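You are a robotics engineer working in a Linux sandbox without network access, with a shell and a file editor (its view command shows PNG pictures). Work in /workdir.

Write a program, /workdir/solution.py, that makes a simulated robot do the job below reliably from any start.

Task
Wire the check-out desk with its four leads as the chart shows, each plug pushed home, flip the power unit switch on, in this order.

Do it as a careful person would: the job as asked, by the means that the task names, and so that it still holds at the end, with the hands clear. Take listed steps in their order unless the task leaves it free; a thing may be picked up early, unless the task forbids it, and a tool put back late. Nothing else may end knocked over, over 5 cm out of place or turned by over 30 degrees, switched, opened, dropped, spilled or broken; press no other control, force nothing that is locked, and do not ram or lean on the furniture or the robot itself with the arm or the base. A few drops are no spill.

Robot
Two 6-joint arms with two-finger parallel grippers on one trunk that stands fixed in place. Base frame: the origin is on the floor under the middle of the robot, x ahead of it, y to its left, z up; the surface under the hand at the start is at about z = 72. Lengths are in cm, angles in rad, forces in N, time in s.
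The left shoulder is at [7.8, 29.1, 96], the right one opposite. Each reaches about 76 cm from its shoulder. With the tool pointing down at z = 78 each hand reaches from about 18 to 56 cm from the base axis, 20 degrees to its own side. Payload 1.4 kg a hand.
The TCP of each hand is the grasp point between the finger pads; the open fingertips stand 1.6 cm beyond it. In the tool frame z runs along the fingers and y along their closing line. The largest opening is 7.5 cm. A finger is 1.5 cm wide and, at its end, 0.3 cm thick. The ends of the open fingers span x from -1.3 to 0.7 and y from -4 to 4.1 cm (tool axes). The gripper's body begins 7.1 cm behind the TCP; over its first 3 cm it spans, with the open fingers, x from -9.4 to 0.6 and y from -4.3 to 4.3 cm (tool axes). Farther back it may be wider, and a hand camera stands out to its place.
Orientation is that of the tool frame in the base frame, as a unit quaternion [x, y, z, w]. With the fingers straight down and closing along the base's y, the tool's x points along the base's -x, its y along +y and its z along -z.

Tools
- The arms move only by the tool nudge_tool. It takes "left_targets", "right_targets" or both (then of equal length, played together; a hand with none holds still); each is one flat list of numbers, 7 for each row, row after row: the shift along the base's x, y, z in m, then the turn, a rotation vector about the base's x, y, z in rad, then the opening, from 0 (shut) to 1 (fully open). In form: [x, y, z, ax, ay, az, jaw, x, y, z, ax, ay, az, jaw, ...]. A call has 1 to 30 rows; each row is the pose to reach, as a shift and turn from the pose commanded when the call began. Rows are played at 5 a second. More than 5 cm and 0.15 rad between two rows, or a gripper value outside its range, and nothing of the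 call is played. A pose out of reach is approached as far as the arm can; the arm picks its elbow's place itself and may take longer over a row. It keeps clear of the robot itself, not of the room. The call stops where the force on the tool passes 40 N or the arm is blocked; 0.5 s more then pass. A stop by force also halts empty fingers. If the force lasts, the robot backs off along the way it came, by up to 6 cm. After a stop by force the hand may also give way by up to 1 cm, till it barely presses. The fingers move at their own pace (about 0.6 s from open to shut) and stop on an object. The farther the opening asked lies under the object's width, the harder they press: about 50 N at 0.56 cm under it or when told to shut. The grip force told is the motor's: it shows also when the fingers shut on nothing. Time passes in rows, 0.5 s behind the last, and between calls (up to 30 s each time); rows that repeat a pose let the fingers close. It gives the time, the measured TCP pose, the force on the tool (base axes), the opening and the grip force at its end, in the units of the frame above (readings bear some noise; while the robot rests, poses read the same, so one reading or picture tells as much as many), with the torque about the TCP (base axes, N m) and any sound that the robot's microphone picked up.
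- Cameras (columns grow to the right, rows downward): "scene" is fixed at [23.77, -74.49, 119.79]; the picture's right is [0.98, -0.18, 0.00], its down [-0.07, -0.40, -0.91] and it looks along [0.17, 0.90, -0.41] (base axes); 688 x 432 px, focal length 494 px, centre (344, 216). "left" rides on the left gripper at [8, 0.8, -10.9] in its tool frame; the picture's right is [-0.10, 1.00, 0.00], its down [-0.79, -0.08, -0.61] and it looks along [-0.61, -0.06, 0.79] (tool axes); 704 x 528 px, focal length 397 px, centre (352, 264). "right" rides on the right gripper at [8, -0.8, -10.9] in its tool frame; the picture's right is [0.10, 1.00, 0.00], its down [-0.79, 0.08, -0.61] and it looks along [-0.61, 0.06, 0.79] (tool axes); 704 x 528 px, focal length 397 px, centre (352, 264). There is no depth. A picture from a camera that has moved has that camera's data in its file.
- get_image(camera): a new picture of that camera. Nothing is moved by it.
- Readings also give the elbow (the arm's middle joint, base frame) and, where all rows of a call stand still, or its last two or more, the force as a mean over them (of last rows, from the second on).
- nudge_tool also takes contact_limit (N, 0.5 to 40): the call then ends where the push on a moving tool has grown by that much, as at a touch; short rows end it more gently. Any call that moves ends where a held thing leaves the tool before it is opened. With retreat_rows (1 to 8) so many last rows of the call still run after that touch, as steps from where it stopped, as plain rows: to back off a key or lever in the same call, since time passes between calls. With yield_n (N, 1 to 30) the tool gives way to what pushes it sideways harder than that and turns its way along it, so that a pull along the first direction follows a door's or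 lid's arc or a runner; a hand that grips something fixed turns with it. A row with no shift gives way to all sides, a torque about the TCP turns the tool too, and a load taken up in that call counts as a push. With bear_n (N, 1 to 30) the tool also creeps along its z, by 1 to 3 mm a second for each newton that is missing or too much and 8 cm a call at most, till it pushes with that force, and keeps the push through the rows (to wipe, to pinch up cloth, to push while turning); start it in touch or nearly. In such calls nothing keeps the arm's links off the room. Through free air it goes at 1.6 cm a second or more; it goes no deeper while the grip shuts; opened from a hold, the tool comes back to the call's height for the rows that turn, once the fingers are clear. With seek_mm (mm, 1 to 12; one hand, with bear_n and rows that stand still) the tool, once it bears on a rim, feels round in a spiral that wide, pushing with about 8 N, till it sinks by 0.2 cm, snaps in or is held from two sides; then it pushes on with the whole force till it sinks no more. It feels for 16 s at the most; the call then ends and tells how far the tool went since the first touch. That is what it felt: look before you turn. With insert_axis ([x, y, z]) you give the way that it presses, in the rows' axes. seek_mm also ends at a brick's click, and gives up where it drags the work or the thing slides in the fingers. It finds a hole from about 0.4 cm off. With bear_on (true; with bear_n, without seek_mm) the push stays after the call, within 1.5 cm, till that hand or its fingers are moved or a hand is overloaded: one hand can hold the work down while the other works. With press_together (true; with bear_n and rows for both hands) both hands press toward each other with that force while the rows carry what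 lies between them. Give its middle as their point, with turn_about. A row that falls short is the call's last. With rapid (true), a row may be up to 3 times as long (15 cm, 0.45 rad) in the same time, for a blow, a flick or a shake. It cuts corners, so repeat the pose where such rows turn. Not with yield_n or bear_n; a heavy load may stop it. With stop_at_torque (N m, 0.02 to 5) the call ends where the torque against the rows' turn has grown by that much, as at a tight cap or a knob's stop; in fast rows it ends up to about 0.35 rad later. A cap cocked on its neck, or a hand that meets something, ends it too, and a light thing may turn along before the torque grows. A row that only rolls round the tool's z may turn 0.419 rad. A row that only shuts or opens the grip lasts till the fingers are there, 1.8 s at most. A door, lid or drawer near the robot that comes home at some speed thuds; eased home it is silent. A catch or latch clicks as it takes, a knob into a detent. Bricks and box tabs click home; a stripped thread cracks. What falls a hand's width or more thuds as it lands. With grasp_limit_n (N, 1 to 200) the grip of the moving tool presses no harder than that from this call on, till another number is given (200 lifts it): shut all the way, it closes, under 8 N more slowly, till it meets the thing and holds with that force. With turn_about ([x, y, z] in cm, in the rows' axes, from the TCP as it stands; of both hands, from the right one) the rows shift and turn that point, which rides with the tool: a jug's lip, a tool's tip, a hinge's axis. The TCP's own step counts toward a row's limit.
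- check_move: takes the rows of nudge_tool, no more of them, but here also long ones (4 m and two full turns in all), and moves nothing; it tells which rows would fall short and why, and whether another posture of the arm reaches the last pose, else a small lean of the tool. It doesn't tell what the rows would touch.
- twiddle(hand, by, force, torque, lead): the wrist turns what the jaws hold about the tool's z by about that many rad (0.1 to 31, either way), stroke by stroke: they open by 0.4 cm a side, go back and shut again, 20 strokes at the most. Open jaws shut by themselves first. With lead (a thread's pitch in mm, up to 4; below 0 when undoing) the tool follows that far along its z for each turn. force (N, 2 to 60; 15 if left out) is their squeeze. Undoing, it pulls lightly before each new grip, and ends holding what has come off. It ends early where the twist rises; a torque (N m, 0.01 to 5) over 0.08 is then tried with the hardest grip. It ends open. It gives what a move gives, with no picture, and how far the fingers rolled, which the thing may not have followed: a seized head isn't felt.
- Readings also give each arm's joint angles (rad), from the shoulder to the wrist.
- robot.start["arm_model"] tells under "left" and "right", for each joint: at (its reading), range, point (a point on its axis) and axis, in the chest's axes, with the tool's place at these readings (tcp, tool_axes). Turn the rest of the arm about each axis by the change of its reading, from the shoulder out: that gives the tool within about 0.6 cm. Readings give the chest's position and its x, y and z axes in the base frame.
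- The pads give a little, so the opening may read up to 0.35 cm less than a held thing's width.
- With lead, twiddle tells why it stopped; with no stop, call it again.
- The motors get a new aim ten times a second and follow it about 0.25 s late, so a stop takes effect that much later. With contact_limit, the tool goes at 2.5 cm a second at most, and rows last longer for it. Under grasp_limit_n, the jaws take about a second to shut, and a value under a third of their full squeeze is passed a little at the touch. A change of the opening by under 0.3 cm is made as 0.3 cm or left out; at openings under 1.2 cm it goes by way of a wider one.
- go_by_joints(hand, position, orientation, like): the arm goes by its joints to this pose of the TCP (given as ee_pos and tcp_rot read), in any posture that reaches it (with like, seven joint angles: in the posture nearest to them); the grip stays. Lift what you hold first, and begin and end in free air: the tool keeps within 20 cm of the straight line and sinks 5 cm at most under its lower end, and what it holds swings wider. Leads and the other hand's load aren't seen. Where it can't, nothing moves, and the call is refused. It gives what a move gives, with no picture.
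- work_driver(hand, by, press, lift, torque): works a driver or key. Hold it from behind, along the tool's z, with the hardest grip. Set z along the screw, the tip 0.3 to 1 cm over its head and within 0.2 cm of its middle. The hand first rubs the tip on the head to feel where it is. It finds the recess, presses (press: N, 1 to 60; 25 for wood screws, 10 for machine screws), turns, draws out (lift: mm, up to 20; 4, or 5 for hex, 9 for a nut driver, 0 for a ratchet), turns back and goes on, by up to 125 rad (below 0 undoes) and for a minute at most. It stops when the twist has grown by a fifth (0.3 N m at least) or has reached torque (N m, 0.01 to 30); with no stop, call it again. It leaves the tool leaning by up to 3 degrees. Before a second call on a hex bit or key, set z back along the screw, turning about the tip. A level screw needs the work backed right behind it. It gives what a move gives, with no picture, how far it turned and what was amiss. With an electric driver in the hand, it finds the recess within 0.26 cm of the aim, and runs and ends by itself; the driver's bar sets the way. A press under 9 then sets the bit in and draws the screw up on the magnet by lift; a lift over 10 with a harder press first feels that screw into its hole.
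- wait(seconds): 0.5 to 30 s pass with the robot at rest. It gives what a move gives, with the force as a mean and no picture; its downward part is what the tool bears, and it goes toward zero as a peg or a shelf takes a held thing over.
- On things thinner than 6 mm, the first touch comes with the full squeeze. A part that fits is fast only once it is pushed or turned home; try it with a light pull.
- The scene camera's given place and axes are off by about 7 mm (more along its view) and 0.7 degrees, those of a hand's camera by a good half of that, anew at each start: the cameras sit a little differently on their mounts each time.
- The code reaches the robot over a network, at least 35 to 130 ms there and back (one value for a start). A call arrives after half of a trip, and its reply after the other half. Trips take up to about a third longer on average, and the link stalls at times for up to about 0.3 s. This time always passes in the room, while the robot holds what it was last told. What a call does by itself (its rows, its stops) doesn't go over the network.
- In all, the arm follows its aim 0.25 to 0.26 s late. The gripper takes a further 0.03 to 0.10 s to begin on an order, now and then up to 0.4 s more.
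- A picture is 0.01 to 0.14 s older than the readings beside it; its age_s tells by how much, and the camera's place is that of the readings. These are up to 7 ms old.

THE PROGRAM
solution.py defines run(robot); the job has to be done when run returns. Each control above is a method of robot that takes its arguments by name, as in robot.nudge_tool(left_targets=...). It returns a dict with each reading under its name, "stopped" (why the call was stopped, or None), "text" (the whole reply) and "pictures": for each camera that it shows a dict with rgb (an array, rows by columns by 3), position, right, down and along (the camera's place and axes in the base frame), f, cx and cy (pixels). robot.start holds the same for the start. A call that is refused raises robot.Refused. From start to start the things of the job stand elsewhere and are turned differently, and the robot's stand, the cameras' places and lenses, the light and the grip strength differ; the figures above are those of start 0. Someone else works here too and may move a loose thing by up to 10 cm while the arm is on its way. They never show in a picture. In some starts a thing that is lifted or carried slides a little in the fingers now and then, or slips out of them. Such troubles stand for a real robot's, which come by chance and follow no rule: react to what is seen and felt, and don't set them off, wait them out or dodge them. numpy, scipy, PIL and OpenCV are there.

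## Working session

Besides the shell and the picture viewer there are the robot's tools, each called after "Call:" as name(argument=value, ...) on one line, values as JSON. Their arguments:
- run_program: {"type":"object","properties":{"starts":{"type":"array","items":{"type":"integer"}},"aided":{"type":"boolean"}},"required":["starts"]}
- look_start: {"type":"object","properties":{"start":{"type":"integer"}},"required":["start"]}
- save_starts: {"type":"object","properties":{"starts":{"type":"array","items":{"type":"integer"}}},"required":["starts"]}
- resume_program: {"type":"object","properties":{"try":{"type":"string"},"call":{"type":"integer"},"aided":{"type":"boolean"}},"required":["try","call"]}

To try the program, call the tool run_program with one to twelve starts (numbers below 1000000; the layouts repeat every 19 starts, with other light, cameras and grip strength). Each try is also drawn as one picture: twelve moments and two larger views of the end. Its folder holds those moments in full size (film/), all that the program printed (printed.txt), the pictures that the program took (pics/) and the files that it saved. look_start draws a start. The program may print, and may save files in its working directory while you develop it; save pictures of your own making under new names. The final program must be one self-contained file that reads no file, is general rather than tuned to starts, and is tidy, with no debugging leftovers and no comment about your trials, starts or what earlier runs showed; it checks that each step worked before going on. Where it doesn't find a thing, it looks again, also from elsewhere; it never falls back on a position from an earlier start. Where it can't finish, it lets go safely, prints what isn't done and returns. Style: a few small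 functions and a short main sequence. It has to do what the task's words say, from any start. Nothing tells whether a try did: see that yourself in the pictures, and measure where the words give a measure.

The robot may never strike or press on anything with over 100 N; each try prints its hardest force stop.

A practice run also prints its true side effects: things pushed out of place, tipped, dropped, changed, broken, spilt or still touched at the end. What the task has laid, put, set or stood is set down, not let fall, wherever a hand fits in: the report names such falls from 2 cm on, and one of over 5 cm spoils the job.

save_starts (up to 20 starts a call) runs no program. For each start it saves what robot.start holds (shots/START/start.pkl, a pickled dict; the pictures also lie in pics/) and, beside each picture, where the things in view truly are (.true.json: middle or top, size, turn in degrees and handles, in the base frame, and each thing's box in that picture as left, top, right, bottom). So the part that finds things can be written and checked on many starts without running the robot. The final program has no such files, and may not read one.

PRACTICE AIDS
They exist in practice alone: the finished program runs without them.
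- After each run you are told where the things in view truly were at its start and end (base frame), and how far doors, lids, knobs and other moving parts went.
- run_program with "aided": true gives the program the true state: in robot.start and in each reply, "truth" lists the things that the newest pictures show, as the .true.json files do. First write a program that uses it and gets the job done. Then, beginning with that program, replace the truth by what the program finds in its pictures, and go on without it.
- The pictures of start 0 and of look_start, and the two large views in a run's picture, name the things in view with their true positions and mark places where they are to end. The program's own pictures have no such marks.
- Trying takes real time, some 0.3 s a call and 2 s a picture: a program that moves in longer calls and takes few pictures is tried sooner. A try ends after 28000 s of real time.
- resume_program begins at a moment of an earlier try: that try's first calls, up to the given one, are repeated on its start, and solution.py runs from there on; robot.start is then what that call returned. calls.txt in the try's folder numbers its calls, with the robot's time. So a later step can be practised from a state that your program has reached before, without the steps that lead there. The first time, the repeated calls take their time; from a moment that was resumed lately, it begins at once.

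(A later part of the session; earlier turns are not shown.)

```bash
cd /workdir && ls && cat mkfinal.sh && wc -l src/*.py && cat src/a_head.py src/b_panel.py
```

```text
dev
final.py
mk.sh
mkfinal.sh
pics
runs
shots
solution.py
src
src_013
src_014
src_015
src_016
src_old
start0
view
#!/bin/bash
cd /workdir/src; cat a_head.py b_panel.py c_plug.py d_arm.py e_grip.py f_job.py | grep -v '# dbg$' | cat -s > /tmp/final_raw.py
python3 - <<'PY'
import re,ast,collections
s=open('/tmp/final_raw.py').read()
s=re.sub(r'\n\n(?=(def |class |# -----))','\n\n\n',s)
s=re.sub(r'(\n    [^\n]*\n)\n(?=[A-Z#])',r'\1\n\n',s)
s=re.sub(r'\n{4,}','\n\n\n',s).rstrip('\n')+'\n'
open('/workdir/final.py','w').write(s)
t=ast.parse(s)
words=collections.Counter(re.findall(r'\w+',s))
names={n.name for n in ast.walk(t) if isinstance(n,(ast.FunctionDef,ast.ClassDef))}|{n.id for n in ast.walk(t) if isinstance(n,ast.Name)}|{n.attr for n in ast.walk(t) if isinstance(n,ast.Attribute) and isinstance(n.ctx,ast.Store)}|{a.arg for a in ast.walk(t) if isinstance(a,ast.arg)}
import builtins
print('once:',[n for n in names if words[n]==1 and not hasattr(builtins,n)])
print('lines',s.count('\n'),'long',[(i+1,len(l)) for i,l in enumerate(s.split('\n')) if len(l)>100])
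print('long functions',[(n.name,n.end_lineno-n.lineno+1) for n in ast.walk(t) if isinstance(n,ast.FunctionDef) and n.end_lineno-n.lineno>22])
PY
  105 src/a_head.py
  145 src/b_panel.py
  184 src/c_plug.py
  308 src/d_arm.py
   15 src/dbg.py
  233 src/e_grip.py
  377 src/f_job.py
   62 src/x1.py
   84 src/x2.py
   72 src/x3.py
   18 src/z_faults.py
 1603 total
"""Wire the check-out desk by its chart, then switch the power unit on.

Lengths are in cm. Places are in the desk frame: the base's axes, with the origin in the plane
of the socket panels, at the terminal's middle and at the height of the sockets. Each hand
finds itself in that frame by the lettering on the panels.
"""
import contextlib
import itertools

import cv2
import numpy as np
from scipy.optimize import least_squares
from scipy.spatial.transform import Rotation

DESK = -3.0
X, Y, Z = np.eye(3)

# name, y, light case, lettering height, sockets (label, y, kind, lettering height)
DEVICES = [
    ('SCANNER', 34.5, False, .87, [('USB', 34.5, 'usb', .85)]),
    ('PRINTER', 21.8, True, .974, [('USB', 21.8, 'usb', .85)]),
    ('TERMINAL', 0, False, .827, [('PRINT', 8.4, 'usb', .874), ('SCAN', 2.8, 'usb', .847),
                                  ('DC IN', -2.8, 'dc', .851), ('NET', -8.4, 'lan', .878)]),
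    ('ROUTER', -23, True, .936, [('LAN', -20.2, 'lan', .868), ('WAN', -25.8, 'lan', .838)]),
    ('POWER', -37.5, False, .94, [('DC OUT', -37.5, 'dc', .737)])]
SOCKETS = {f'{name} {label}': y for name, *_, ports in DEVICES for label, y, *_ in ports}
HOLES = {'usb': (1.36, .6), 'lan': (1.34, .95)}

# length, width and height of each plug's body, and how deep its tip goes into a socket
BODY = {'grey': np.array([3.2, 1.78, 1.28]), 'blue': np.array([3.2, 1.78, 1.28]),
        'yellow': np.array([3.2, 1.77, 1.43]), 'black': np.array([3.2, 1.34, 1.26])}
TIP = {'grey': .9, 'blue': .9, 'yellow': 1.22, 'black': .95}


class Trouble(Exception):
    """A step went wrong in a way that calls for a fresh look."""


def turn(vector):
    return Rotation.from_rotvec(vector).as_matrix()


def turn_of(matrix):
    return Rotation.from_matrix(matrix).as_rotvec()


def heading_of(R):
    return np.arctan2(R[1, 0], R[0, 0])


def length(vector):
    return np.linalg.norm(vector, axis=-1)


def ramp(value, zero, one):
    return np.clip((value - zero) / (one - zero), 0, 1)


def peak(before, at, after):
    """Offset of a maximum from the middle one of three samples."""
    return np.clip((after - before) / (2 * (2 * at - before - after) + 1e-9), -1, 1)


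def sample(image, pixels):
    return cv2.remap(image, pixels[..., 0].astype('f4'), pixels[..., 1].astype('f4'),
                     cv2.INTER_LINEAR)


class View:
    """A picture, and the pose of its camera."""

    def __init__(self, picture, p, R, fingertips=None):
        self.picture, self.p, self.R, self.f = picture, p, R, picture['f']
        self.fingertips = fingertips
        self.centre = np.array([picture['cx'], picture['cy']]) - .5

    def pixels(self, points):
        local = (points - self.p) @ self.R
        return local[..., :2] / np.maximum(local[..., 2:], .1) * self.f + self.centre

    def moved(self, change):
        return View(self.picture, self.p + change[:3], turn(change[3:]) @ self.R)

    def shows(self, pixels, margin):
        size = np.array(self.picture['rgb'].shape[1::-1])
        return ((pixels > margin) & (pixels < size - margin)).all(-1)

    def clear(self, pixels):
        """Whether these pixels are clear of the hand, whose fingers widen toward the last rows."""
        columns, rows = np.moveaxis(pixels, -1, 0)
        clear = rows < 385
        widening = .7 + .08 * length(self.fingertips[0] - self.fingertips[1])
        for side, (column, row) in zip((1, -1), self.pixels(self.fingertips)):
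            out, behind = side * (columns - column), rows - row
            clear &= (behind < -6) | (out < -10) | (out > 14 + widening * behind)
        return clear

    def flatten(self, image, corner, right, down, size):
        """The image as it lies on a plane, given by a corner and the steps of one pixel."""
        lens = np.array([[self.f, 0, self.centre[0]], [0, self.f, self.centre[1]], [0, 0, 1]])
        plane = np.c_[right, down, corner + (right + down) / 2 - self.p]
        return cv2.warpPerspective(image, lens @ self.R.T @ plane, size,
                                   flags=cv2.INTER_CUBIC | cv2.WARP_INVERSE_MAP)


# ---------------------------------------------------------------- the panels as landmarks

# advance and strokes of each letter, in hundredths of its height
LETTERS = {
    'A': (105, '14 0 52 100 91 0; 30 33 75 33'),
    'B': (105, '62 52 77 58 83 73 80 86 66 92 20 92 20 8 66 8 82 14 88 29 82 45 62 52 20 52'),
    'C': (105, '90 72 78 88 55 93 30 85 17 62 17 38 30 15 55 7 78 13 91 30'),
    'D': (105, '20 8 20 92 52 92 76 83 88 62 88 38 76 16 54 8 20 8'),
    'E': (97, '80 92 20 92 20 8 83 8; 20 51 76 51'),
    'I': (40, '20 0 20 100'),
    'L': (89, '20 100 20 8 76 8'),
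    'M': (121, '19 0 19 92 29 92 60 5 92 92 102 92 102 0'),
    'N': (105, '19 0 19 92 27 92 78 8 86 8 86 100'),
    'O': (113, '56 93 30 85 17 62 17 38 30 15 56 7 83 15 96 38 96 62 83 85 56 93'),
    'P': (97, '20 0 20 92 58 92 76 85 81 68 76 50 58 43 20 43'),
    'R': (105, '20 0 20 92 62 92 80 86 85 70 79 53 62 46 20 46; 60 46 90 0'),
    'S': (97, '78 76 68 90 48 93 26 89 18 74 26 59 70 44 81 29 72 12 48 7 25 11 14 26'),
    'T': (89, '10 92 79 92; 44 92 44 0'),
    'U': (105, '19 100 19 38 27 15 52 7 77 15 85 38 85 100'),
    'W': (137, '10 100 37 2 68 98 100 2 127 100'),
    ' ': (40, '')}
CORNER = np.array([0, 41, 2.8])
SPAN = np.array([85, 5.6])
FINE, COARSE = 25, 12.5


def draw_panels(scale=8 * FINE):
    """A picture of the row of panels, and y, z, width and height of its letters and sockets."""
    image = np.zeros((SPAN[::-1] * scale).round().astype(int), np.uint8)
    marks = []

    def at(y, z):
        return np.round((CORNER[1:] - np.stack([y, z], -1)) * scale - .5).astype(np.int32)

    def box(y, z, width, height, shade):
        cv2.rectangle(image, at(y + width / 2, z + height / 2), at(y - width / 2, z - height / 2),
                      shade, -1)

    def write(text, y, z, height, ink, paper):
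        unit = height / 100
        y += unit * sum(LETTERS[letter][0] for letter in text) / 2
        for advance, strokes in map(LETTERS.get, text):
            width = unit * advance
            if strokes:
                for stroke in strokes.split(';'):
                    along, up = np.array(stroke.split(), float).reshape(-1, 2).T
                    cv2.polylines(image, [at(y - unit * along, z + unit * (up - 50))], False, ink,
                                  int(19 * unit * scale))
                for side in (1, -1):
                    box(y - width / 2, z + side * (height / 2 + .1), width + .1, .2, paper)
                marks.append((y - width / 2, z, max(width + .2, .9), height + .35))
            y -= width

    for name, middle, light, height, ports in DEVICES:
        shades = (30, 200) if light else (200, 30)
        box(middle, 0, 2 * (ports[0][1] - middle) + 9, SPAN[1], shades[1])
        write(name, middle + .015, -2.015, height, *shades)
        for label, y, kind, height in ports:
            write(label, y + .012, 1.715, height, *shades)
            box(y, 0, 2.62, 1.82, 200)
            if kind in HOLES:
                box(y, 0, *HOLES[kind], 30)
            else:
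                cv2.circle(image, at(y, 0), int(.35 * scale), 30, -1)
            marks.append((y, 0, 3.1, 2.2))
    image = cv2.resize(image, None, fx=FINE / scale, fy=FINE / scale, interpolation=cv2.INTER_AREA)
    return cv2.GaussianBlur(image.astype('f4'), (0, 0), .8), marks


PANELS, MARKS = draw_panels()
GROUPS = ([(y, .65, 3.6, 3.5) for y in SOCKETS.values()]
          + [(y, -1.95, .9 * len(name), 1.2) for name, y, *_ in DEVICES])


def match_maps(view, grey, patches, reach, scale):
    """How well each patch of the panels fits at each shift of up to reach."""
    pad = int(round(reach * scale))
    size = (SPAN * scale).round().astype(int)
    model = cv2.resize(PANELS, size, interpolation=cv2.INTER_AREA)
    flat = view.flatten(grey, CORNER + (Y + Z) * pad / scale, -Y / scale, -Z / scale, size + 2 * pad)
    for y, z, width, height in patches:
        a, b, w, h = np.round(np.array([CORNER[1] - y - width / 2, CORNER[2] - z - height / 2,
                                        width, height]) * scale).astype(int)
        scores = cv2.matchTemplate(flat[b:b + h + 2 * pad, a:a + w + 2 * pad],
                                   model[b:b + h, a:a + w], cv2.TM_CCOEFF_NORMED)
        yield np.array([0, y, z]), np.nan_to_num(scores), pad


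def match_groups(view, grey, reach):
    """Places and pixels of the sockets and names that agree on one shift."""
    maps = list(match_maps(view, cv2.GaussianBlur(grey, (0, 0), .7), GROUPS, reach, COARSE))
    votes = sum(np.maximum(cv2.dilate(m, np.ones((23, 23))) - .45, 0) ** 2 for _, m, _ in maps)
    best = np.array(cv2.minMaxLoc(cv2.GaussianBlur(votes, (0, 0), 3))[3])
    low, high = np.maximum(best - 15, 0), best + 16
    pairs = []
    for place, scores, pad in maps:
        _, score, _, at = cv2.minMaxLoc(scores[low[1]:high[1], low[0]:high[0]])
        if score > .6:
            pairs.append((place, view.pixels(place - np.r_[0, low + at - pad] / COARSE)))
    return pairs


def match_marks(view, grey, reach, least):
    """Places and pixels of the single letters and sockets."""
    marks = [m for m in MARKS if view.shows(view.pixels(np.array([0, *m[:2]])), 8)]
    pairs = []
    for place, scores, pad in match_maps(view, grey, marks, reach, FINE):
        _, score, _, (a, b) = cv2.minMaxLoc(scores)
        if score > least and 0 < min(a, b) and max(a, b) < 2 * pad:
            shift = np.array([a + peak(*scores[b, a - 1:a + 2]), b + peak(*scores[b - 1:b + 2, a])])
            pairs.append((place, view.pixels(place - np.r_[0, shift - pad] / FINE)))
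    return pairs


def fit_view(view, doubt, pairs, noise, change):
    """The change of the camera's pose that explains the pairs, its covariance and its support."""
    places, pixels = map(np.array, zip(*pairs))
    weight = np.linalg.inv(np.linalg.cholesky(doubt))

    def misfit(change):
        error = (view.moved(change).pixels(places) - pixels) / noise
        return np.r_[(error / (1 + length(error)[:, None] ** 2 / 8) ** .25).ravel(), weight @ change]

    fit = least_squares(misfit, change, method='lm')
    support = (length(view.moved(fit.x).pixels(places) - pixels) < 3 * noise).sum()
    return fit.x, np.linalg.inv(fit.jac.T @ fit.jac), support


def locate(view, doubt, reach):
    """Like fit_view, from the panels in the picture; None if too little of them shows."""
    grey = cv2.cvtColor(view.picture['rgb'], cv2.COLOR_RGB2GRAY).astype('f4')
    fit = (np.zeros(6),)
    if reach:
        pairs = match_groups(view, grey, reach)
        if not pairs:
            return None
        fit = fit_view(view, doubt, pairs, 1.5, fit[0])
    for reach, least, noise in ((.4, .7, 1), (.4, .75, .5), (.16, .8, .25), (.16, .8, .25)):
        pairs = match_marks(view.moved(fit[0]), grey, reach, least)
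        if len(pairs) < 4:
            return None
        fit = fit_view(view, doubt, pairs, noise, fit[0])
    return fit if fit[2] >= 4 else None
```

```bash
cd /workdir && cat src/c_plug.py src/d_arm.py
```

```text
# ---------------------------------------------------------------- seeing plugs

ROUNDING = .17
ROLLS = (0, .45, -.45)
BOX = np.array(list(itertools.product((-1, 1), repeat=3)))


def tones(view):
    """The picture's colours as multiples of the desk's colour."""
    rgb = cv2.GaussianBlur(view.picture['rgb'].astype('f4'), (0, 0), .7) + 2
    x, y = np.mgrid[-32:-2:.7, -42:38:.7].reshape(2, -1)
    pixels = view.pixels(np.c_[x, y, np.full_like(x, DESK)])
    pixels = pixels[view.shows(pixels, 1) & view.clear(pixels)]
    if len(pixels) < 20:
        raise Trouble('the desk is not in view')
    colours = sample(rgb, pixels[None])[0]
    warmth = colours[:, 0] / colours[:, 2]
    return rgb / np.median(colours[warmth >= np.percentile(warmth, 35)], 0)


def likeness(tone, colour, sides=True):
    """From 0 to 1: how much each tone looks like a lead of this colour."""
    tone = np.maximum(tone, .01)
    light, cool = np.log(tone[..., 1]), np.log(tone[..., 2] / tone[..., 0])
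    if colour == 'yellow':
        return ramp(cool, -.4, -.9)
    if colour == 'blue':
        return ramp(cool, .7, 1.05)
    neutral = ramp(cool, .13, .3) * ramp(cool, .95, .7)
    if colour == 'grey':
        return neutral * (ramp(light, -1.2, -.8) if sides else ramp(light, -.5, -.25))
    return np.maximum(neutral * ramp(light, -.25, -.5), sides * ramp(light, -.75, -1.15))


def outline(view, colour, p, R):
    """Points of the plug's core that make its outline, with their outward ways in the picture.

    Those near the cord or the panel are left out.
    """
    corners = BOX * (BODY[colour] / 2 - ROUNDING)
    pixels = view.pixels(p + corners @ R.T)
    hull = cv2.convexHull(pixels.astype('f4'), returnPoints=False).ravel()
    points, normals = [], []
    for a, b in zip(hull, np.roll(hull, -1)):
        side = pixels[b] - pixels[a]
        normal = side[::-1] * [1, -1] / length(side)
        count = int(length(side) / 2.5) + 2
        points += list(np.linspace(corners[a], corners[b], count))
        normals += [normal * np.sign(normal @ (pixels[a] - pixels.mean(0)))] * count
    points, normals = np.array(points), np.array(normals)
    cord = p - np.outer(BODY[colour][0] / 2 + np.arange(0, 3, .25), R[:, 0])
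    apart = length(view.pixels(p + points @ R.T)[:, None] - view.pixels(cord))
    free = (apart > .42 * view.f / length(cord - view.p)).all(1)
    free &= (p + points @ R.T)[:, 0] < max(-1, p[0])
    return points[free], normals[free]


def outline_pixels(view, p, R, points, normals):
    places = p + points @ R.T
    return view.pixels(places) + normals * (ROUNDING * view.f / length(places - view.p))[:, None]


def find_edges(view, tone, colour, pixels, normals, reach):
    """How far out along each normal the plug's edge lies, and whether one was found there."""
    steps = np.arange(-reach - 2.5, reach + 2.6, .5)
    lines = pixels[:, None] + steps[:, None] * normals[:, None]
    across = (normals[:, ::-1] * [1, -1])[:, None]
    profile = sum(sample(tone, lines + k * across) for k in (-1, 0, 1)) / 3 + 1e-3
    like = likeness(profile, colour)
    change, mean = profile[:, 7:-3] - profile[:, 3:-7], profile[:, 7:-3] + profile[:, 3:-7]
    hue = change - mean * ((change * mean).sum(2) / (mean * mean).sum(2))[..., None]
    contrast = np.sqrt(.3 * length(change) ** 2 + 3 * length(hue) ** 2)
    gate = like[:, :-10] * (1.15 - like[:, 10:])
    rows, last = np.arange(len(pixels)), contrast.shape[1] - 2
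    at = (contrast * gate).argmax(1)
    for _ in range(3):
        at = np.clip(at, 1, last)
        three = np.array([contrast[rows, at + k] for k in (-1, 0, 1)])
        centre, at = at, at + three.argmax(0) - 1
    found = (at == centre) & (three[1] * gate[rows, centre] > .025) & view.shows(pixels, 4)
    return steps[centre + 5] + .5 * peak(*three), found


def fit_plug(view, tone, colour, p, R, spread, reaches, pivot=np.zeros(3)):
    """The plug's pose near p, R by its outline, and the share of the outline that fits."""
    change, spread = np.zeros(6), np.array(spread)

    def pose(change):
        tilt = turn(change[3:])
        return p + R @ (change[:3] + pivot - tilt @ pivot), R @ tilt

    for reach in reaches:
        points, normals = outline(view, colour, *pose(change))
        pixels = outline_pixels(view, *pose(change), points, normals)
        offsets, found = find_edges(view, tone, colour, pixels, normals, reach)

        def errors(change):
            moved = outline_pixels(view, *pose(change), points, normals) - pixels
            return ((moved * normals).sum(1) - offsets)[found]

        def misfit(change):
            error = errors(change) / max(.6, reach / 4)
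            return np.r_[error / (1 + error ** 2 / 2) ** .25 / 1.5, change / spread]

        change = least_squares(misfit, change, method='lm', x_scale=spread).x
    return *pose(change), (abs(errors(change)) < 1).sum() / len(points)


def plug_pattern(colour, along, across):
    """Weights and areas, seen from above, that answer to a plug's body with its cord behind it."""
    beyond = np.maximum(abs(along) - BODY[colour][0] / 2, across - BODY[colour][1] / 2)
    return [(1, ramp(beyond, .05, -.15)),
            (-.8, ramp(beyond, .1, .3) * ramp(beyond, .9, .7) * ramp(across, .55, .75)),
            (.2, ramp(across, .35, .15) * (-along > 1.7) * (-along < 3.8)),
            (-.2, ramp(across, .6, .4) * (along > 3) * (along < 3.9))]


def cord_pattern(colour, along, across):
    return [(1, ramp(across, .25, .05) * (abs(along) < 1.5)),
            (-2, ramp(across, .5, .7) * (across < 1.4) * (abs(along) < 1.5))]


def matches(view, tone, colour, pattern, height, scale=6):
    """Score, place and heading of the matches of a pattern, at this height over the desk."""
    like = likeness(tone, colour, sides=False).astype('f4')
    like *= view.clear(np.dstack(np.meshgrid(*map(np.arange, like.shape[::-1]))))
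    corner = np.array([0, 46, DESK + height])
    flat = view.flatten(like, corner, -Y / scale, -X / scale, (92 * scale, 32 * scale)).clip(0, 1)
    x, y = -(np.mgrid[:8 * scale + 1, :8 * scale + 1] / scale - 4)
    headings, scores = np.radians(np.arange(-180, 180, 15)), []
    for cos, sin in zip(np.cos(headings), np.sin(headings)):
        parts = pattern(colour, x * cos + y * sin, abs(y * cos - x * sin))
        weights = sum(weight * part / part.sum() for weight, part in parts).astype('f4')
        scores.append(cv2.filter2D(flat, -1, weights, borderType=cv2.BORDER_CONSTANT))
    best, which = np.max(scores, 0), np.argmax(scores, 0)
    while best.max() > .6:
        _, score, _, (column, row) = cv2.minMaxLoc(best)
        cv2.circle(best, (column, row), int(2.4 * scale), 0, -1)
        yield score, corner - np.array([row + .5, column + .5, 0]) / scale, headings[which[row, column]]


def fit_lying(view, tone, colour, p, heading):
    """Like fit_plug, for a plug that lies flat on the desk or is propped up by its cord."""
    p, flat, nose_down = np.r_[p[:2], DESK + BODY[colour][2] / 2], turn(Z * heading), turn(Y * .1)
    best = fit_plug(view, tone, colour, p, flat, (.5, .5, .03, .01, .01, .2), (8, 5, 3, 2))
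    if best[2] < .93:
        edge = (BODY[colour] / 2 - ROUNDING) * [1, 0, -1]
        fit = fit_plug(view, tone, colour, best[0] + best[1] @ (edge - nose_down @ edge),
                       best[1] @ nose_down, (.5, .5, .04, .03, .15, .2), (9, 6, 3, 2), edge)
        if fit[1][2, 0] < -.09 and fit[2] > best[2] + .03:
            best = fit
    for roll in ROLLS if best[2] < .6 else ():
        *pose, share = fit_plug(view, tone, colour, p + .25 * Z, flat @ turn([roll, .15, 0]),
                                (.7, .5, .15, .15, .1, .25), (10, 7, 5, 3, 2))
        if share - .15 > best[2]:
            best = *pose, share - .15
    p, R, share = best
    return p, turn(Z * heading_of(R)) @ turn(-Y * np.arcsin(R[2, 0])), share


def find_plugs(view, colour):
    """Quality and pose of each plug of this colour that lies on the desk in clear view."""
    tone, size, plugs = tones(view), BODY[colour], []
    for score, top, heading in matches(view, tone, colour, plug_pattern, size[2] - .2):
        p, R, share = fit_lying(view, tone, colour, top, heading)
        ends = view.pixels(p + np.outer([-2.5, 2.5], R[:, 0]))
        body = p + BOX * size / 2 @ R.T
        if (share > .45 and -30 < p[0] and p[1] < 39 and body[:, 0].max() < .2
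                and view.shows(ends, 0).all() and view.clear(view.pixels(body)).all()):
            plugs.append((share + score, p, R))
    return plugs


def end_face(view, pixel, size):
    """The crosswise edges in the picture round the rear end of a held plug."""
    rgb = cv2.getRectSubPix(view.picture['rgb'], size, tuple(pixel)).astype('f4')
    return cv2.Sobel(cv2.GaussianBlur(np.log(rgb + 10), (0, 0), 1.2), -1, 0, 1)[2:-2, 2:-2]


def slide(before, pixel, after):
    """By how many rows the rear end of a held plug has left its pixel of an earlier view."""
    match = cv2.matchTemplate(end_face(after, pixel, (43, 107)), end_face(before, pixel, (37, 57)),
                              cv2.TM_CCOEFF_NORMED)
    return abs(match.max(1).argmax() - 25)

# ---------------------------------------------------------------- the arms

JOINTS = [0, 1, 3, 4, 5, 6]
STIFFNESS = np.array([80, 80, 80, 10, 10, 10.])
FRICTION = np.radians([.45, 1.3, .9, .85, .55, .65])
FULL_GAP = 7.5
FINGERTIP = np.array([.6, 0, 1.55])
# corners of the gripper's body and of the camera, in the tool frame
HAND = np.r_[BOX * [5, 4.3, 1.5] + [-4.4, 0, -8.6], BOX * [1.5, 3, 1.5] + [8, 0, -10.9]]
WRIST_RADIUS = 3.4
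WINDOW = 41.4


def hand_turn(tilt, heading=0.):
    """The tool's axes with the fingers tilted by degrees from straight down toward a heading."""
    return turn(Z * heading) @ turn(-Y * np.radians(tilt)) @ np.diag([-1., 1, -1])


def camera_of(picture):
    axes = np.c_[picture['right'], picture['down'], picture['along']]
    return np.array(picture['position'], float), Rotation.from_matrix(axes).as_matrix()


class Chain:
    """An arm's kinematics in the base frame."""

    def __init__(self, start, side):
        model, chest = start['arm_model'][side], np.array(start['chest position'])
        self.zero, self.range = np.array(model['at'])[JOINTS], np.array(model['range'])[JOINTS]
        self.points = np.array(model['point'])[JOINTS] + chest
        axes = np.array(model['axis'])[JOINTS]
        self.axes = axes / length(axes)[:, None]
        self.tcp = np.array(model['tcp']) + chest
        self.tool = Rotation.from_matrix(np.array(model['tool_axes']).T).as_matrix()

    def links(self, q):
        """Places and axes of the joints, and the tool's pose."""
        R, shift, axes, points = np.eye(3), np.zeros(3), [], []
        for axis, point, angle in zip(self.axes, self.points, q - self.zero):
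            axes.append(R @ axis)
            points.append(R @ point + shift)
            step = turn(axis * angle)
            shift, R = shift + R @ (point - step @ point), R @ step
        return np.array(points), np.array(axes), R @ self.tcp + shift, R @ self.tool

    def forward(self, q, offset=np.zeros(3)):
        """Place and axes of a point of the tool, and their Jacobian."""
        points, axes, p, R = self.links(q)
        p = p + R @ offset
        return p, R, np.c_[np.cross(axes, p - points), axes].T

    def inverse(self, p, R, q):
        for _ in range(40):
            at, axes, jacobian = self.forward(q)
            error = np.r_[p - at, turn_of(R @ axes.T)]
            if abs(error).max() < 1e-5:
                return q
            step = np.linalg.solve(jacobian, error)
            q = q + step / max(1, abs(step).max() / .3)
        raise Trouble('a pose is out of reach')


class Arm:
    """One arm, with running estimates of its joints' errors and lags and of the desk's place."""

    def __init__(self, robot, side):
        self.robot, self.side, self.chain = robot, side, Chain(robot.start, side)
        self.read(robot.start)
        self.aim, self.seen_at, self.opening = self.q, self.q, FULL_GAP
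        p, R, _ = self.chain.forward(self.q)
        eye, axes = camera_of(robot.start['pictures'][side])
        self.eye, self.eye_axes = R.T @ (eye - p), R.T @ axes
        self.read_eye = self.eye
        self.errors, self.desk = np.zeros(6), np.array([47., 10, 75])
        self.doubt = np.diag(np.r_[np.radians([1, 1.5, 1.5, 3, 2, 2]), 3, 3, 1] ** 2)
        self.sag, self.friction = np.zeros(6), FRICTION

    def read(self, reply):
        def reading(name):
            return np.array(reply[f'{self.side}_{name}'], float)

        axes = Rotation.from_quat(reading('tcp_rot')).as_matrix()
        self.q = self.chain.inverse(reading('ee_pos'), axes, reading('joint angles')[JOINTS])
        self.gap = float(reading('finger_gap'))
        self.force = reading('ft_force')  # dbg

    def pose(self, offset=np.zeros(3)):
        p, R, _ = self.chain.forward(self.q + self.errors, offset)
        return p - self.desk, R

    def joints_for(self, p, R):
        return self.chain.inverse(p + self.desk, R, self.q + self.errors) - self.errors

    def view(self, picture):
        p, R = self.pose()
        tips = p + (FINGERTIP + np.outer([.5, -.5], Y) * self.gap) @ R.T
        return View(picture, p + R @ self.eye, R @ self.eye_axes, tips)

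    def sensitivity(self):
        jacobian = self.chain.forward(self.q + self.errors, self.eye)[2]
        return np.c_[jacobian, -np.eye(6)[:, :3]]

    def locate(self, picture, reach):
        H = self.sensitivity()
        return locate(self.view(picture), H @ self.doubt @ H.T, reach)

    def learn(self, picture, change, left_over):
        """Take a located picture into the estimate."""
        H = self.sensitivity()
        before = H @ self.doubt @ H.T
        gain = self.doubt @ H.T @ np.linalg.inv(before)
        target = self.view(picture).moved(change)
        for _ in range(3):
            step = gain @ change
            self.errors, self.desk = self.errors + step[:6], self.desk + step[6:]
            now = self.view(picture)
            change = np.r_[target.p - now.p, turn_of(target.R @ now.R.T)]
        self.doubt = self.doubt - gain @ (before - left_over) @ gain.T

    def picture(self):
        reply = self.robot.get_image(camera=self.side)
        self.truth = reply.get('truth')  # dbg
        picture = reply['pictures'][self.side]
        eye, axes = camera_of(picture)
        R = axes @ self.eye_axes.T
        self.q = self.chain.inverse(eye - R @ self.read_eye, R, self.q)
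        return picture

    def look(self):
        """A new view, placed by the panels as far as they show."""
        picture = self.picture()
        drift = np.radians(.1) + .005 * length(self.q - self.seen_at)
        self.doubt = self.doubt + np.diag(np.r_[np.full(6, drift), .003, .003, .003] ** 2)
        self.seen_at = self.q
        fits = [self.locate(picture, 0)]
        if fits[0] is None or fits[0][2] < 15:
            fits.append(self.locate(picture, 3))
        best = max(filter(None, fits), key=lambda fit: fit[2], default=None)
        before = self.pose()[0]  # dbg
        if best:
            self.learn(picture, *best[:2])
        keep(self, self.view(picture), best, before)  # dbg
        return self.view(picture)

    def fits(self, p, R, opening=3.2):
        """Whether the joints allow this pose, clear of the desk, the devices and the window."""
        try:
            q = self.joints_for(p, R)
        except Trouble:
            return False
        fingers = [[0, side * (opening / 2 + out), z] for side in (-1, 1)
                   for out, z in ((.3, 1.5), (1.5, -3.5))]
        x, y, z = (p + np.r_[HAND, fingers] @ R.T).T
        over_devices = np.maximum(z - np.where(y > 13, 7.5, 4), 0)
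        wrist = self.chain.links(q + self.errors)[0][4] - self.desk
        low, high = self.chain.range.T
        return (min(*(q - low), *(high - q)) > .04 and max(*y, wrist[1] + WRIST_RADIUS) < WINDOW
                and min(z[:len(HAND)]) > DESK + 1.8
                and (x < np.minimum(.9 * over_devices, 6.5) - .3).all())

    def strain(self, sag):
        """How far the soft wrist is bent off its aim, beyond a known sag, in degrees."""
        return np.degrees(abs(self.aim - self.q - sag)[3:].max())

    def reaches(self, poses):
        """Whether the arm can go through these poses, with some room toward the robot."""
        if not all(self.fits(p, R) for p, R in poses):
            return False
        rows = self.rows([self.joints_for(p - .6 * X, R) for p, R in poses], self.opening, np.inf)
        reply = self.robot.check_move(**{f'{self.side}_targets': np.ravel(rows).tolist()})
        if 'every row is in reach' not in reply['text']: say('  check', self.side[0], len(poses), poses[-1][0], reply['text'][:130])  # dbg
        return 'every row is in reach' in reply['text']

    def rows(self, aims, opening, stride):
        """Rows that lead from the present aim through these aims, given in joint angles."""
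        first_p, first_R, _ = self.chain.forward(self.aim)
        last_p, last_R, rows = first_p, first_R, []
        for aim in aims:
            p, R, _ = self.chain.forward(aim)
            twist = turn_of(R @ last_R.T)
            count = int(max(length(p - last_p), 25 * length(twist)) / stride) + 1
            for part in np.arange(1, count + 1) / count:
                rows.append([*(last_p + (p - last_p) * part - first_p) / 100,
                             *turn_of(turn(twist * part) @ last_R @ first_R.T), opening / FULL_GAP])
            last_p, last_R = p, R
        return rows

    def send(self, aims, opening=None, stride=3., hold=2):
        """Lead the arm's aim along straight lines, in one call."""
        opening = self.opening if opening is None else opening
        while len(rows := self.rows(aims, opening, stride)) + hold > 30:
            stride *= 1.1
        rows += rows[-1:] * hold
        q0 = self.q  # dbg
        try:
            reply = self.robot.nudge_tool(**{f'{self.side}_targets': np.ravel(rows).tolist()})
        except self.robot.Refused as refusal:
            raise Trouble(f'a move was refused: {refusal}')
        self.read(reply)
        self.opening = opening
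        self.aim = self.q if reply['stopped'] or 'out of reach' in reply['text'] else aims[-1]
        moved(self, reply, q0)  # dbg
        return reply

    def drive(self, q, opening=None, stride=3., free=True):
        """Bring the joints to these angles, with each one's aim ahead by its lag.

        In free air the lags are corrected by how far each joint has missed.
        """
        way = np.sign(q - self.q) * (abs(q - self.q) > np.radians(.04))
        aim = np.where(way, q + self.sag + way * self.friction,
                       self.q + self.sag + .7 * (self.aim - self.q - self.sag))
        LOG.append(('go', self.side, dict(q0=self.q, aim0=self.aim, want=q, aim=aim, stride=stride, free=free, sag=self.sag, friction=self.friction)))  # dbg
        reply = self.send([aim], opening, stride)
        if reply['stopped']:
            raise Trouble(reply['stopped'])
        if free and self.aim is aim and abs(q - self.q)[:3].max() < .035:
            miss = np.clip(q - self.q, -.02, .02) * abs(way)
            self.sag = np.clip(self.sag + .55 * miss, -.07, .07)
            self.friction = np.clip(self.friction + .25 * way * miss, FRICTION / 3, 2 * FRICTION)
        return reply

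    def go(self, p, R, opening=None, stride=3., free=True):
        return self.drive(self.joints_for(p, R), opening, stride, free)

    def relax(self, opening):
        """Work the fingers in place, with no push in any direction."""
        self.send([self.q + self.sag], opening, hold=3)

    def descend(self, p, R, opening):
        """Come down to a pose by sight."""
        for height, stride in ((2, 2), (.6, 1), (0, .5)):
            for _ in range(3):
                self.go(p + height * Z, R, opening, stride, free=height > 0)
                self.look()
                miss = self.pose()[0] - p - height * Z
                if miss[2] > 1.2:
                    raise Trouble('the fingers have come down on something')
                if length(miss[:2]) < .35:
                    break

    def leave(self, opening):
        """Open the fingers, and lift them clear."""
        self.relax(opening)
        p, R = self.pose()
        self.go(p + 2 * Z, R, stride=1, free=False)
        self.go(p + 7 * Z, R)

    def shifted(self, q, point, shift):
        """Joint angles near q that shift a point of the tool, with the soft wrist kept still."""
        jacobian = self.chain.forward(q + self.errors, point)[2]
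        return q + np.r_[np.linalg.solve(jacobian[:3, :3], shift), 0, 0, 0]

    def pushing(self, point, shift, force, torque=np.zeros(3)):
        """The aim that shifts a point of the tool and presses it ahead (N, and N m about it)."""
        q = self.shifted(self.q, point, shift)
        way = np.clip((self.shifted(q, point, X) - q) / .004, -1, 1)
        load = np.r_[force / 100, 0, 0, torque] @ self.chain.forward(q + self.errors, point)[2]
        return q + self.sag + way * self.friction + load / STIFFNESS

    def find_desk(self):
        """Try places for the desk, the likeliest first, until the panels agree with one."""
        picture, guess, best = self.picture(), self.desk, None
        for x, y in sorted(itertools.product(range(-6, 7, 3), range(-20, 21, 5)), key=length):
            self.desk = guess + (x, y, 0)
            fit = self.locate(picture, 4)
            if fit and fit[2] >= 12 and (best is None or fit[2] > best[0][2]):
                best = fit, self.desk
            if best and best[0][2] >= 22:
                break
        self.desk = best[1] if best else guess
        if best:
            self.learn(picture, *best[0][:2])
        return best is not None

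    def find_fingers(self, views):
        """Correct the camera's place on the hand by the tips of the open fingers in these views."""
        greys = [cv2.cvtColor(view.picture['rgb'], cv2.COLOR_RGB2GRAY) for view in views]
        grey = np.max(greys, 0).astype('f4')
        view = View(views[0].picture, self.eye, self.eye_axes)
        tips = FINGERTIP + np.outer([-3.85, 3.85], Y)
        rays = [view.R @ np.r_[(finger_end(grey, pixel) - view.centre) / view.f, 1]
                for pixel in view.pixels(tips)]
        ranges = np.linalg.lstsq(np.c_[rays[0], -rays[1]], tips[0] - tips[1], rcond=None)[0]
        seen = self.eye + ranges[:, None] * rays
        shift = tips.mean(0) - seen.mean(0)
        say('fingers', self.side, shift, seen[0] - seen[1])  # dbg
        if length(shift) > 1.6 or length(seen[0] - seen[1] - tips[0] + tips[1]) > .35:
            return False
        self.eye = self.eye + shift
        self.desk = self.desk + self.pose()[1] @ shift
        self.doubt = self.doubt + np.diag(np.r_[np.radians(np.full(6, .5)), .4, .4, .4] ** 2)
        return True


def finger_end(grey, near):
    """The end of the dark finger that reaches into the picture from its last rows."""
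    left, top = near.round().astype(int) - 48
    window = cv2.GaussianBlur(grey[top:top + 120, left:left + 96], (0, 0), .7)
    level = (np.percentile(window[100:], 12) + np.median(window[:20])) / 2
    dark = cv2.resize(window, None, fx=4, fy=4, interpolation=cv2.INTER_CUBIC) < level
    dark = cv2.morphologyEx(dark.astype('u1'), cv2.MORPH_OPEN, np.ones((5, 5)))
    labels = cv2.connectedComponents(dark)[1]
    finger = np.bincount(labels[-30:].ravel(), dark[-30:].ravel()).argmax()
    rows, columns = np.nonzero(labels == finger)
    return np.array([columns[rows < rows.min() + 8].mean() + .5, rows.min()]) / 4 - .5 + (left, top)
```

```bash
cd /workdir && cat src/e_grip.py
```

```text
# ---------------------------------------------------------------- handling a plug

LEVEL = np.eye(3)
CARRY_HEIGHT = 1.6
LANE = -8.5
# force and rocking torque of the pushes that drive a plug home
PUSHES = [(22, 0), (24, .25), (26, .4), (30, 0)]
# where a tip tries again, in y and z, after it has missed its socket
SEARCH = [(0, 0), (0, 0), (0, .17), (0, -.17), (.17, 0), (-.17, 0)]


class Plug:
    """One end of a lead: its socket, and where it was last seen."""

    def __init__(self, colour, socket):
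        self.colour, self.socket, self.size = colour, socket, BODY[colour]
        self.seat = np.array([-self.size[0] / 2, SOCKETS[socket], 0])
        self.p, self.R = self.lying_at(-10, self.seat[1]), LEVEL
        self.snapped, self.home, self.setbacks = False, False, 0

    def seated(self):
        """Whether it sticks in its socket, home or not."""
        return self.p[2] > -1 and length(self.p - self.seat) < 1.2

    def lying_at(self, x, y):
        return np.array([x, y, DESK + self.size[2] / 2])


class Grip:
    """A way for an arm to hold a plug; hand is the tool's turn relative to the plug."""

    def __init__(self, arm, plug, hand, exact):
        self.arm, self.plug, self.hand, self.exact = arm, plug, hand, exact
        self.opening = plug.size[1] + 1.4 + 2 * abs(hand[0, 1])
        self.clamp(*self.grasp())
        self.taken, self.share = None, 0

    def grasp(self, away=0.):
        """The tool's pose round the plug, or away from it with the plug in clear view."""
        R = self.plug.R @ self.hand
        lean = abs(R[2, 1]) * (self.opening / 2 + .2)
        tip = self.plug.p - .7 * np.cross(R[:, 1], Z) + (.15 - self.plug.size[2] / 2 + lean) * Z
        return tip - R @ (FINGERTIP + away * np.array([.5, 0, .87])), R

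    def clamp(self, p, R):
        """Note how the plug sits between pads that close on it with the tool at this pose."""
        self.offset = R.T @ (self.plug.p - p) * [1, 0, 1]
        ahead = R.T @ self.plug.R[:, 0] * [1, 0, 1]
        ahead, side = ahead / length(ahead), Y * np.sign(self.hand[1, 1])
        self.axes = np.c_[ahead, side, np.cross(ahead, side)]

    def pose(self):
        p, R = self.arm.pose(self.offset)
        return p, R @ self.axes

    def tool_for(self, p, R=LEVEL):
        tool = R @ self.axes.T
        return p - tool @ self.offset, tool

    def route(self, place, R=LEVEL):
        """The tool's poses that carry the plug to above a place, behind the parked plugs."""
        x, y, _ = self.plug.p
        lane, lifted = min(LANE, place[0]), self.plug.R @ self.hand @ self.axes
        stops = [(x, y, lifted)]
        if abs(place[1] - y) > 4:
            stops += [(lane, y, lifted)] * int(x > lane + 1) + [(lane, place[1], R)]
        stops.append((min(place[0], -5), place[1], R))
        return [self.tool_for(np.array([x, y, CARRY_HEIGHT]), R) for x, y, R in stops]

    def check(self):
        if not -.35 < self.arm.gap - self.plug.size[1] < .15:
            raise Trouble(f'the fingers do not hold the {self.plug.colour} plug')

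    def go(self, p, R, stride, free=True):
        """Move the tool with the plug in it."""
        self.arm.go(p, R, stride=stride, free=free)
        self.check()

    def carry(self, place, R):
        """Follow the route in short steps; where a cord holds the hand back, go back along it."""
        trail, sag = [], self.arm.sag
        for end_p, end_R in self.route(place, R):
            start_p, start_R = self.arm.pose()
            count = int(length(end_p - start_p) / 4.2) + 1
            for part in np.arange(1, count + 1) / count:
                trail.append((start_p + part * (end_p - start_p),
                              turn(part * turn_of(end_R @ start_R.T)) @ start_R))
                self.go(*trail[-1], 2)
                say('   strain', self.arm.strain(sag))  # dbg
                if self.arm.strain(sag) > 3 + 1.5 * self.plug.setbacks:
                    self.arm.sag = sag
                    for pose in trail[-2::-1]:
                        self.go(*pose, 2)
                    raise Trouble(f'a cord holds the {self.plug.colour} plug back')

    def measure(self):
        """Look how the plug sits in the fingers."""
        view = self.arm.look()
        p, R, self.share = fit_plug(view, tones(view), self.plug.colour, *self.pose(),
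                                    (.2, .1, .04, .01, .02, .01), (6, 4, 2, 2))
        share = self.share  # dbg
        p0, R0 = self.pose(); note(colour=self.plug.colour, p0=p0, R0=R0, p=p, R=R, share=share)  # dbg
        say('   measure', share, R0.T @ (p - p0), np.degrees(turn_of(R0.T @ R)), 'offset', self.offset)  # dbg
        if self.share > .35:
            tool_p, tool_R = self.arm.pose()
            self.offset, self.axes = tool_R.T @ (p - tool_p), tool_R.T @ R
        p, R = self.pose()
        self.taken = view, view.pixels(p + R @ [-self.plug.size[0] / 2, 0, -.2])

    def check_hold(self):
        """Look whether the plug sits as it was measured, with the fingers clear of its front."""
        self.check()
        view = self.arm.look()
        say('   slide', slide(*self.taken, view), self.offset)  # dbg
        leeway = self.plug.setbacks
        if (slide(*self.taken, view) > 4 + 3 * leeway or self.share < .15 - .1 * leeway
                or self.offset[0] > .45):
            raise Trouble(f'the {self.plug.colour} plug sits badly in the fingers')

    def take(self):
        """Close the fingers on the plug; after a setback, with one of them hard by its side."""
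        p, R = self.grasp()
        p = p + (0, .45, -.45)[self.plug.setbacks % 3] * R[:, 1] * (not self.plug.seated())
        self.arm.descend(p, R, self.opening)
        say('   grasp miss', self.arm.pose()[0] - p)  # dbg
        self.arm.relax(0)
        self.check()
        self.arm.look()
        self.clamp(*self.arm.pose())
        self.measure()

    def release(self):
        p, R = self.pose()
        self.plug.p, self.plug.R = p, turn(Z * heading_of(R))
        self.arm.leave(self.plug.size[1] + 1.2)

    def put_down(self, place, R=LEVEL):
        for height, stride in ((1.2, 1.5), (.4, .6), (0, .4)):
            self.arm.look()
            self.go(*self.tool_for(place + height * Z, R), stride, free=height > 0)
        say('   put miss', self.pose()[0] - place)  # dbg
        self.release()
        self.plug.p, self.plug.R = place, R

    def point(self):
        """The end of the plug's tip, in the tool frame."""
        return self.offset + (self.plug.size[0] / 2 + TIP[self.plug.colour]) * self.axes[:, 0]

    def nose(self):
        return self.arm.pose(self.point())[0]

    def line_up(self, mouth):
        """Bring the tip just short of a place on the panel, in steps that all lead ahead.

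        The wrist is set at the outset, such that the plug is straight when it is well in.
        """
        arm, point = self.arm, self.point()
        centre = mouth - length(point - self.offset) * X
        for _ in range(3):
            for gap in (1.9, 1.2):
                straight = arm.joints_for(*self.tool_for(centre + .6 * X))
                arm.drive(arm.shifted(straight, point, -(gap + .6) * X), stride=.8)
                self.check_hold()
            for _ in range(10):
                way = mouth - self.nose()
                say('   line', -way, np.degrees(turn_of(self.pose()[1])))  # dbg
                if way[0] < .27 and length(way[1:]) < .09 or way[0] < .1:
                    break
                arm.drive(arm.shifted(arm.q, point, [min(.3, way[0] / 2), *way[1:]]), stride=.15)
                arm.look()
            if length(way[1:]) < .13:
                return

    def press(self, mouth, force, wiggle=0):
        """Press the plug straight in, rocking it by a torque, and ease off."""
        way, depth = mouth - self.nose(), TIP[self.plug.colour]
        entry = [(at, 0) for at in np.arange(.1 - way[0], .1, .1)] + [(.2, .7), (.3, 1.5), (.5, 2.5)]
        steps = [(at, push) for at, push in entry if at + way[0] > 0]
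        steps += [(depth, push) for push in np.arange(4, force, 3)]
        rocking = (Z, Z, -Z, -Z, Y, Y, -Y, -Y, 0 * Y) if wiggle else [Y] * 3
        steps += [(depth, force, wiggle * axis) for axis in rocking]
        steps += [(depth, push) for push in (*np.arange(force - 5, 3, -5), 2)]
        reply = self.arm.send([self.arm.pushing(self.point(), way + at * X, *load)
                               for at, *load in steps], stride=3)
        self.plug.snapped |= 'snap' in str(reply.get('heard'))
        self.check()
        self.arm.look()
        say('   pressed', force, 'nose', self.nose() - self.plug.seat * Y, np.degrees(turn_of(self.pose()[1])).round(1), reply.get('heard'))  # dbg

    def withdraw(self):
        """Draw the tip straight back, clear of the panel."""
        p, R = self.arm.pose()
        for way in (1, 2, 3.5, 5):
            if self.nose()[0] > -.6:
                self.go(p - (max(self.nose()[0], 0) + way) * X, R, 1, free=False)

    def insert(self):
        """Find the socket with the tip, and push the plug home."""
        socket = self.plug.seat * Y
        self.plug.snapped = False
        for y, z in SEARCH:
            self.line_up(socket + (0, y, z))
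            self.press(socket + (0, y, z), 12)
            self.push_home()
            if self.plug.snapped or self.nose()[0] > .55:
                return
            if self.nose()[0] > .3:
                raise Trouble(f'the plug jams in {self.plug.socket}')
            sight = self.offset - self.arm.eye
            self.offset = self.offset - sight / (sight @ self.axes[:, 0]) * self.nose()[0] * .5
            self.withdraw()
        raise Trouble(f'the tip did not find {self.plug.socket}')

    def level(self):
        """Level a plug whose tip is in the socket yet seems off it, as it is pitched in the fingers."""
        lever, off = length(self.point() - self.offset), self.nose()[2] + .06
        if .1 < abs(off) < .3:
            self.axes = self.axes @ turn(Y * off / lever)
            self.go(*self.tool_for(self.nose() - lever * X), .3, free=False)
            self.arm.look()
            say('   level', off, self.nose() - self.plug.seat * Y, np.degrees(turn_of(self.pose()[1])))  # dbg

    def push_home(self):
        """Push a plug whose tip has entered, ever harder, until it snaps in or is at its full depth."""
        for force, wiggle in PUSHES:
            depth, _, height = self.nose()
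            if self.plug.snapped or depth < .16 or abs(height + .06) > .3:
                return
            if wiggle:
                self.level()
            self.press(self.nose() * (Y + Z), force, wiggle)
        self.plug.snapped |= bool(self.nose()[0] > TIP[self.plug.colour] - .05)
```

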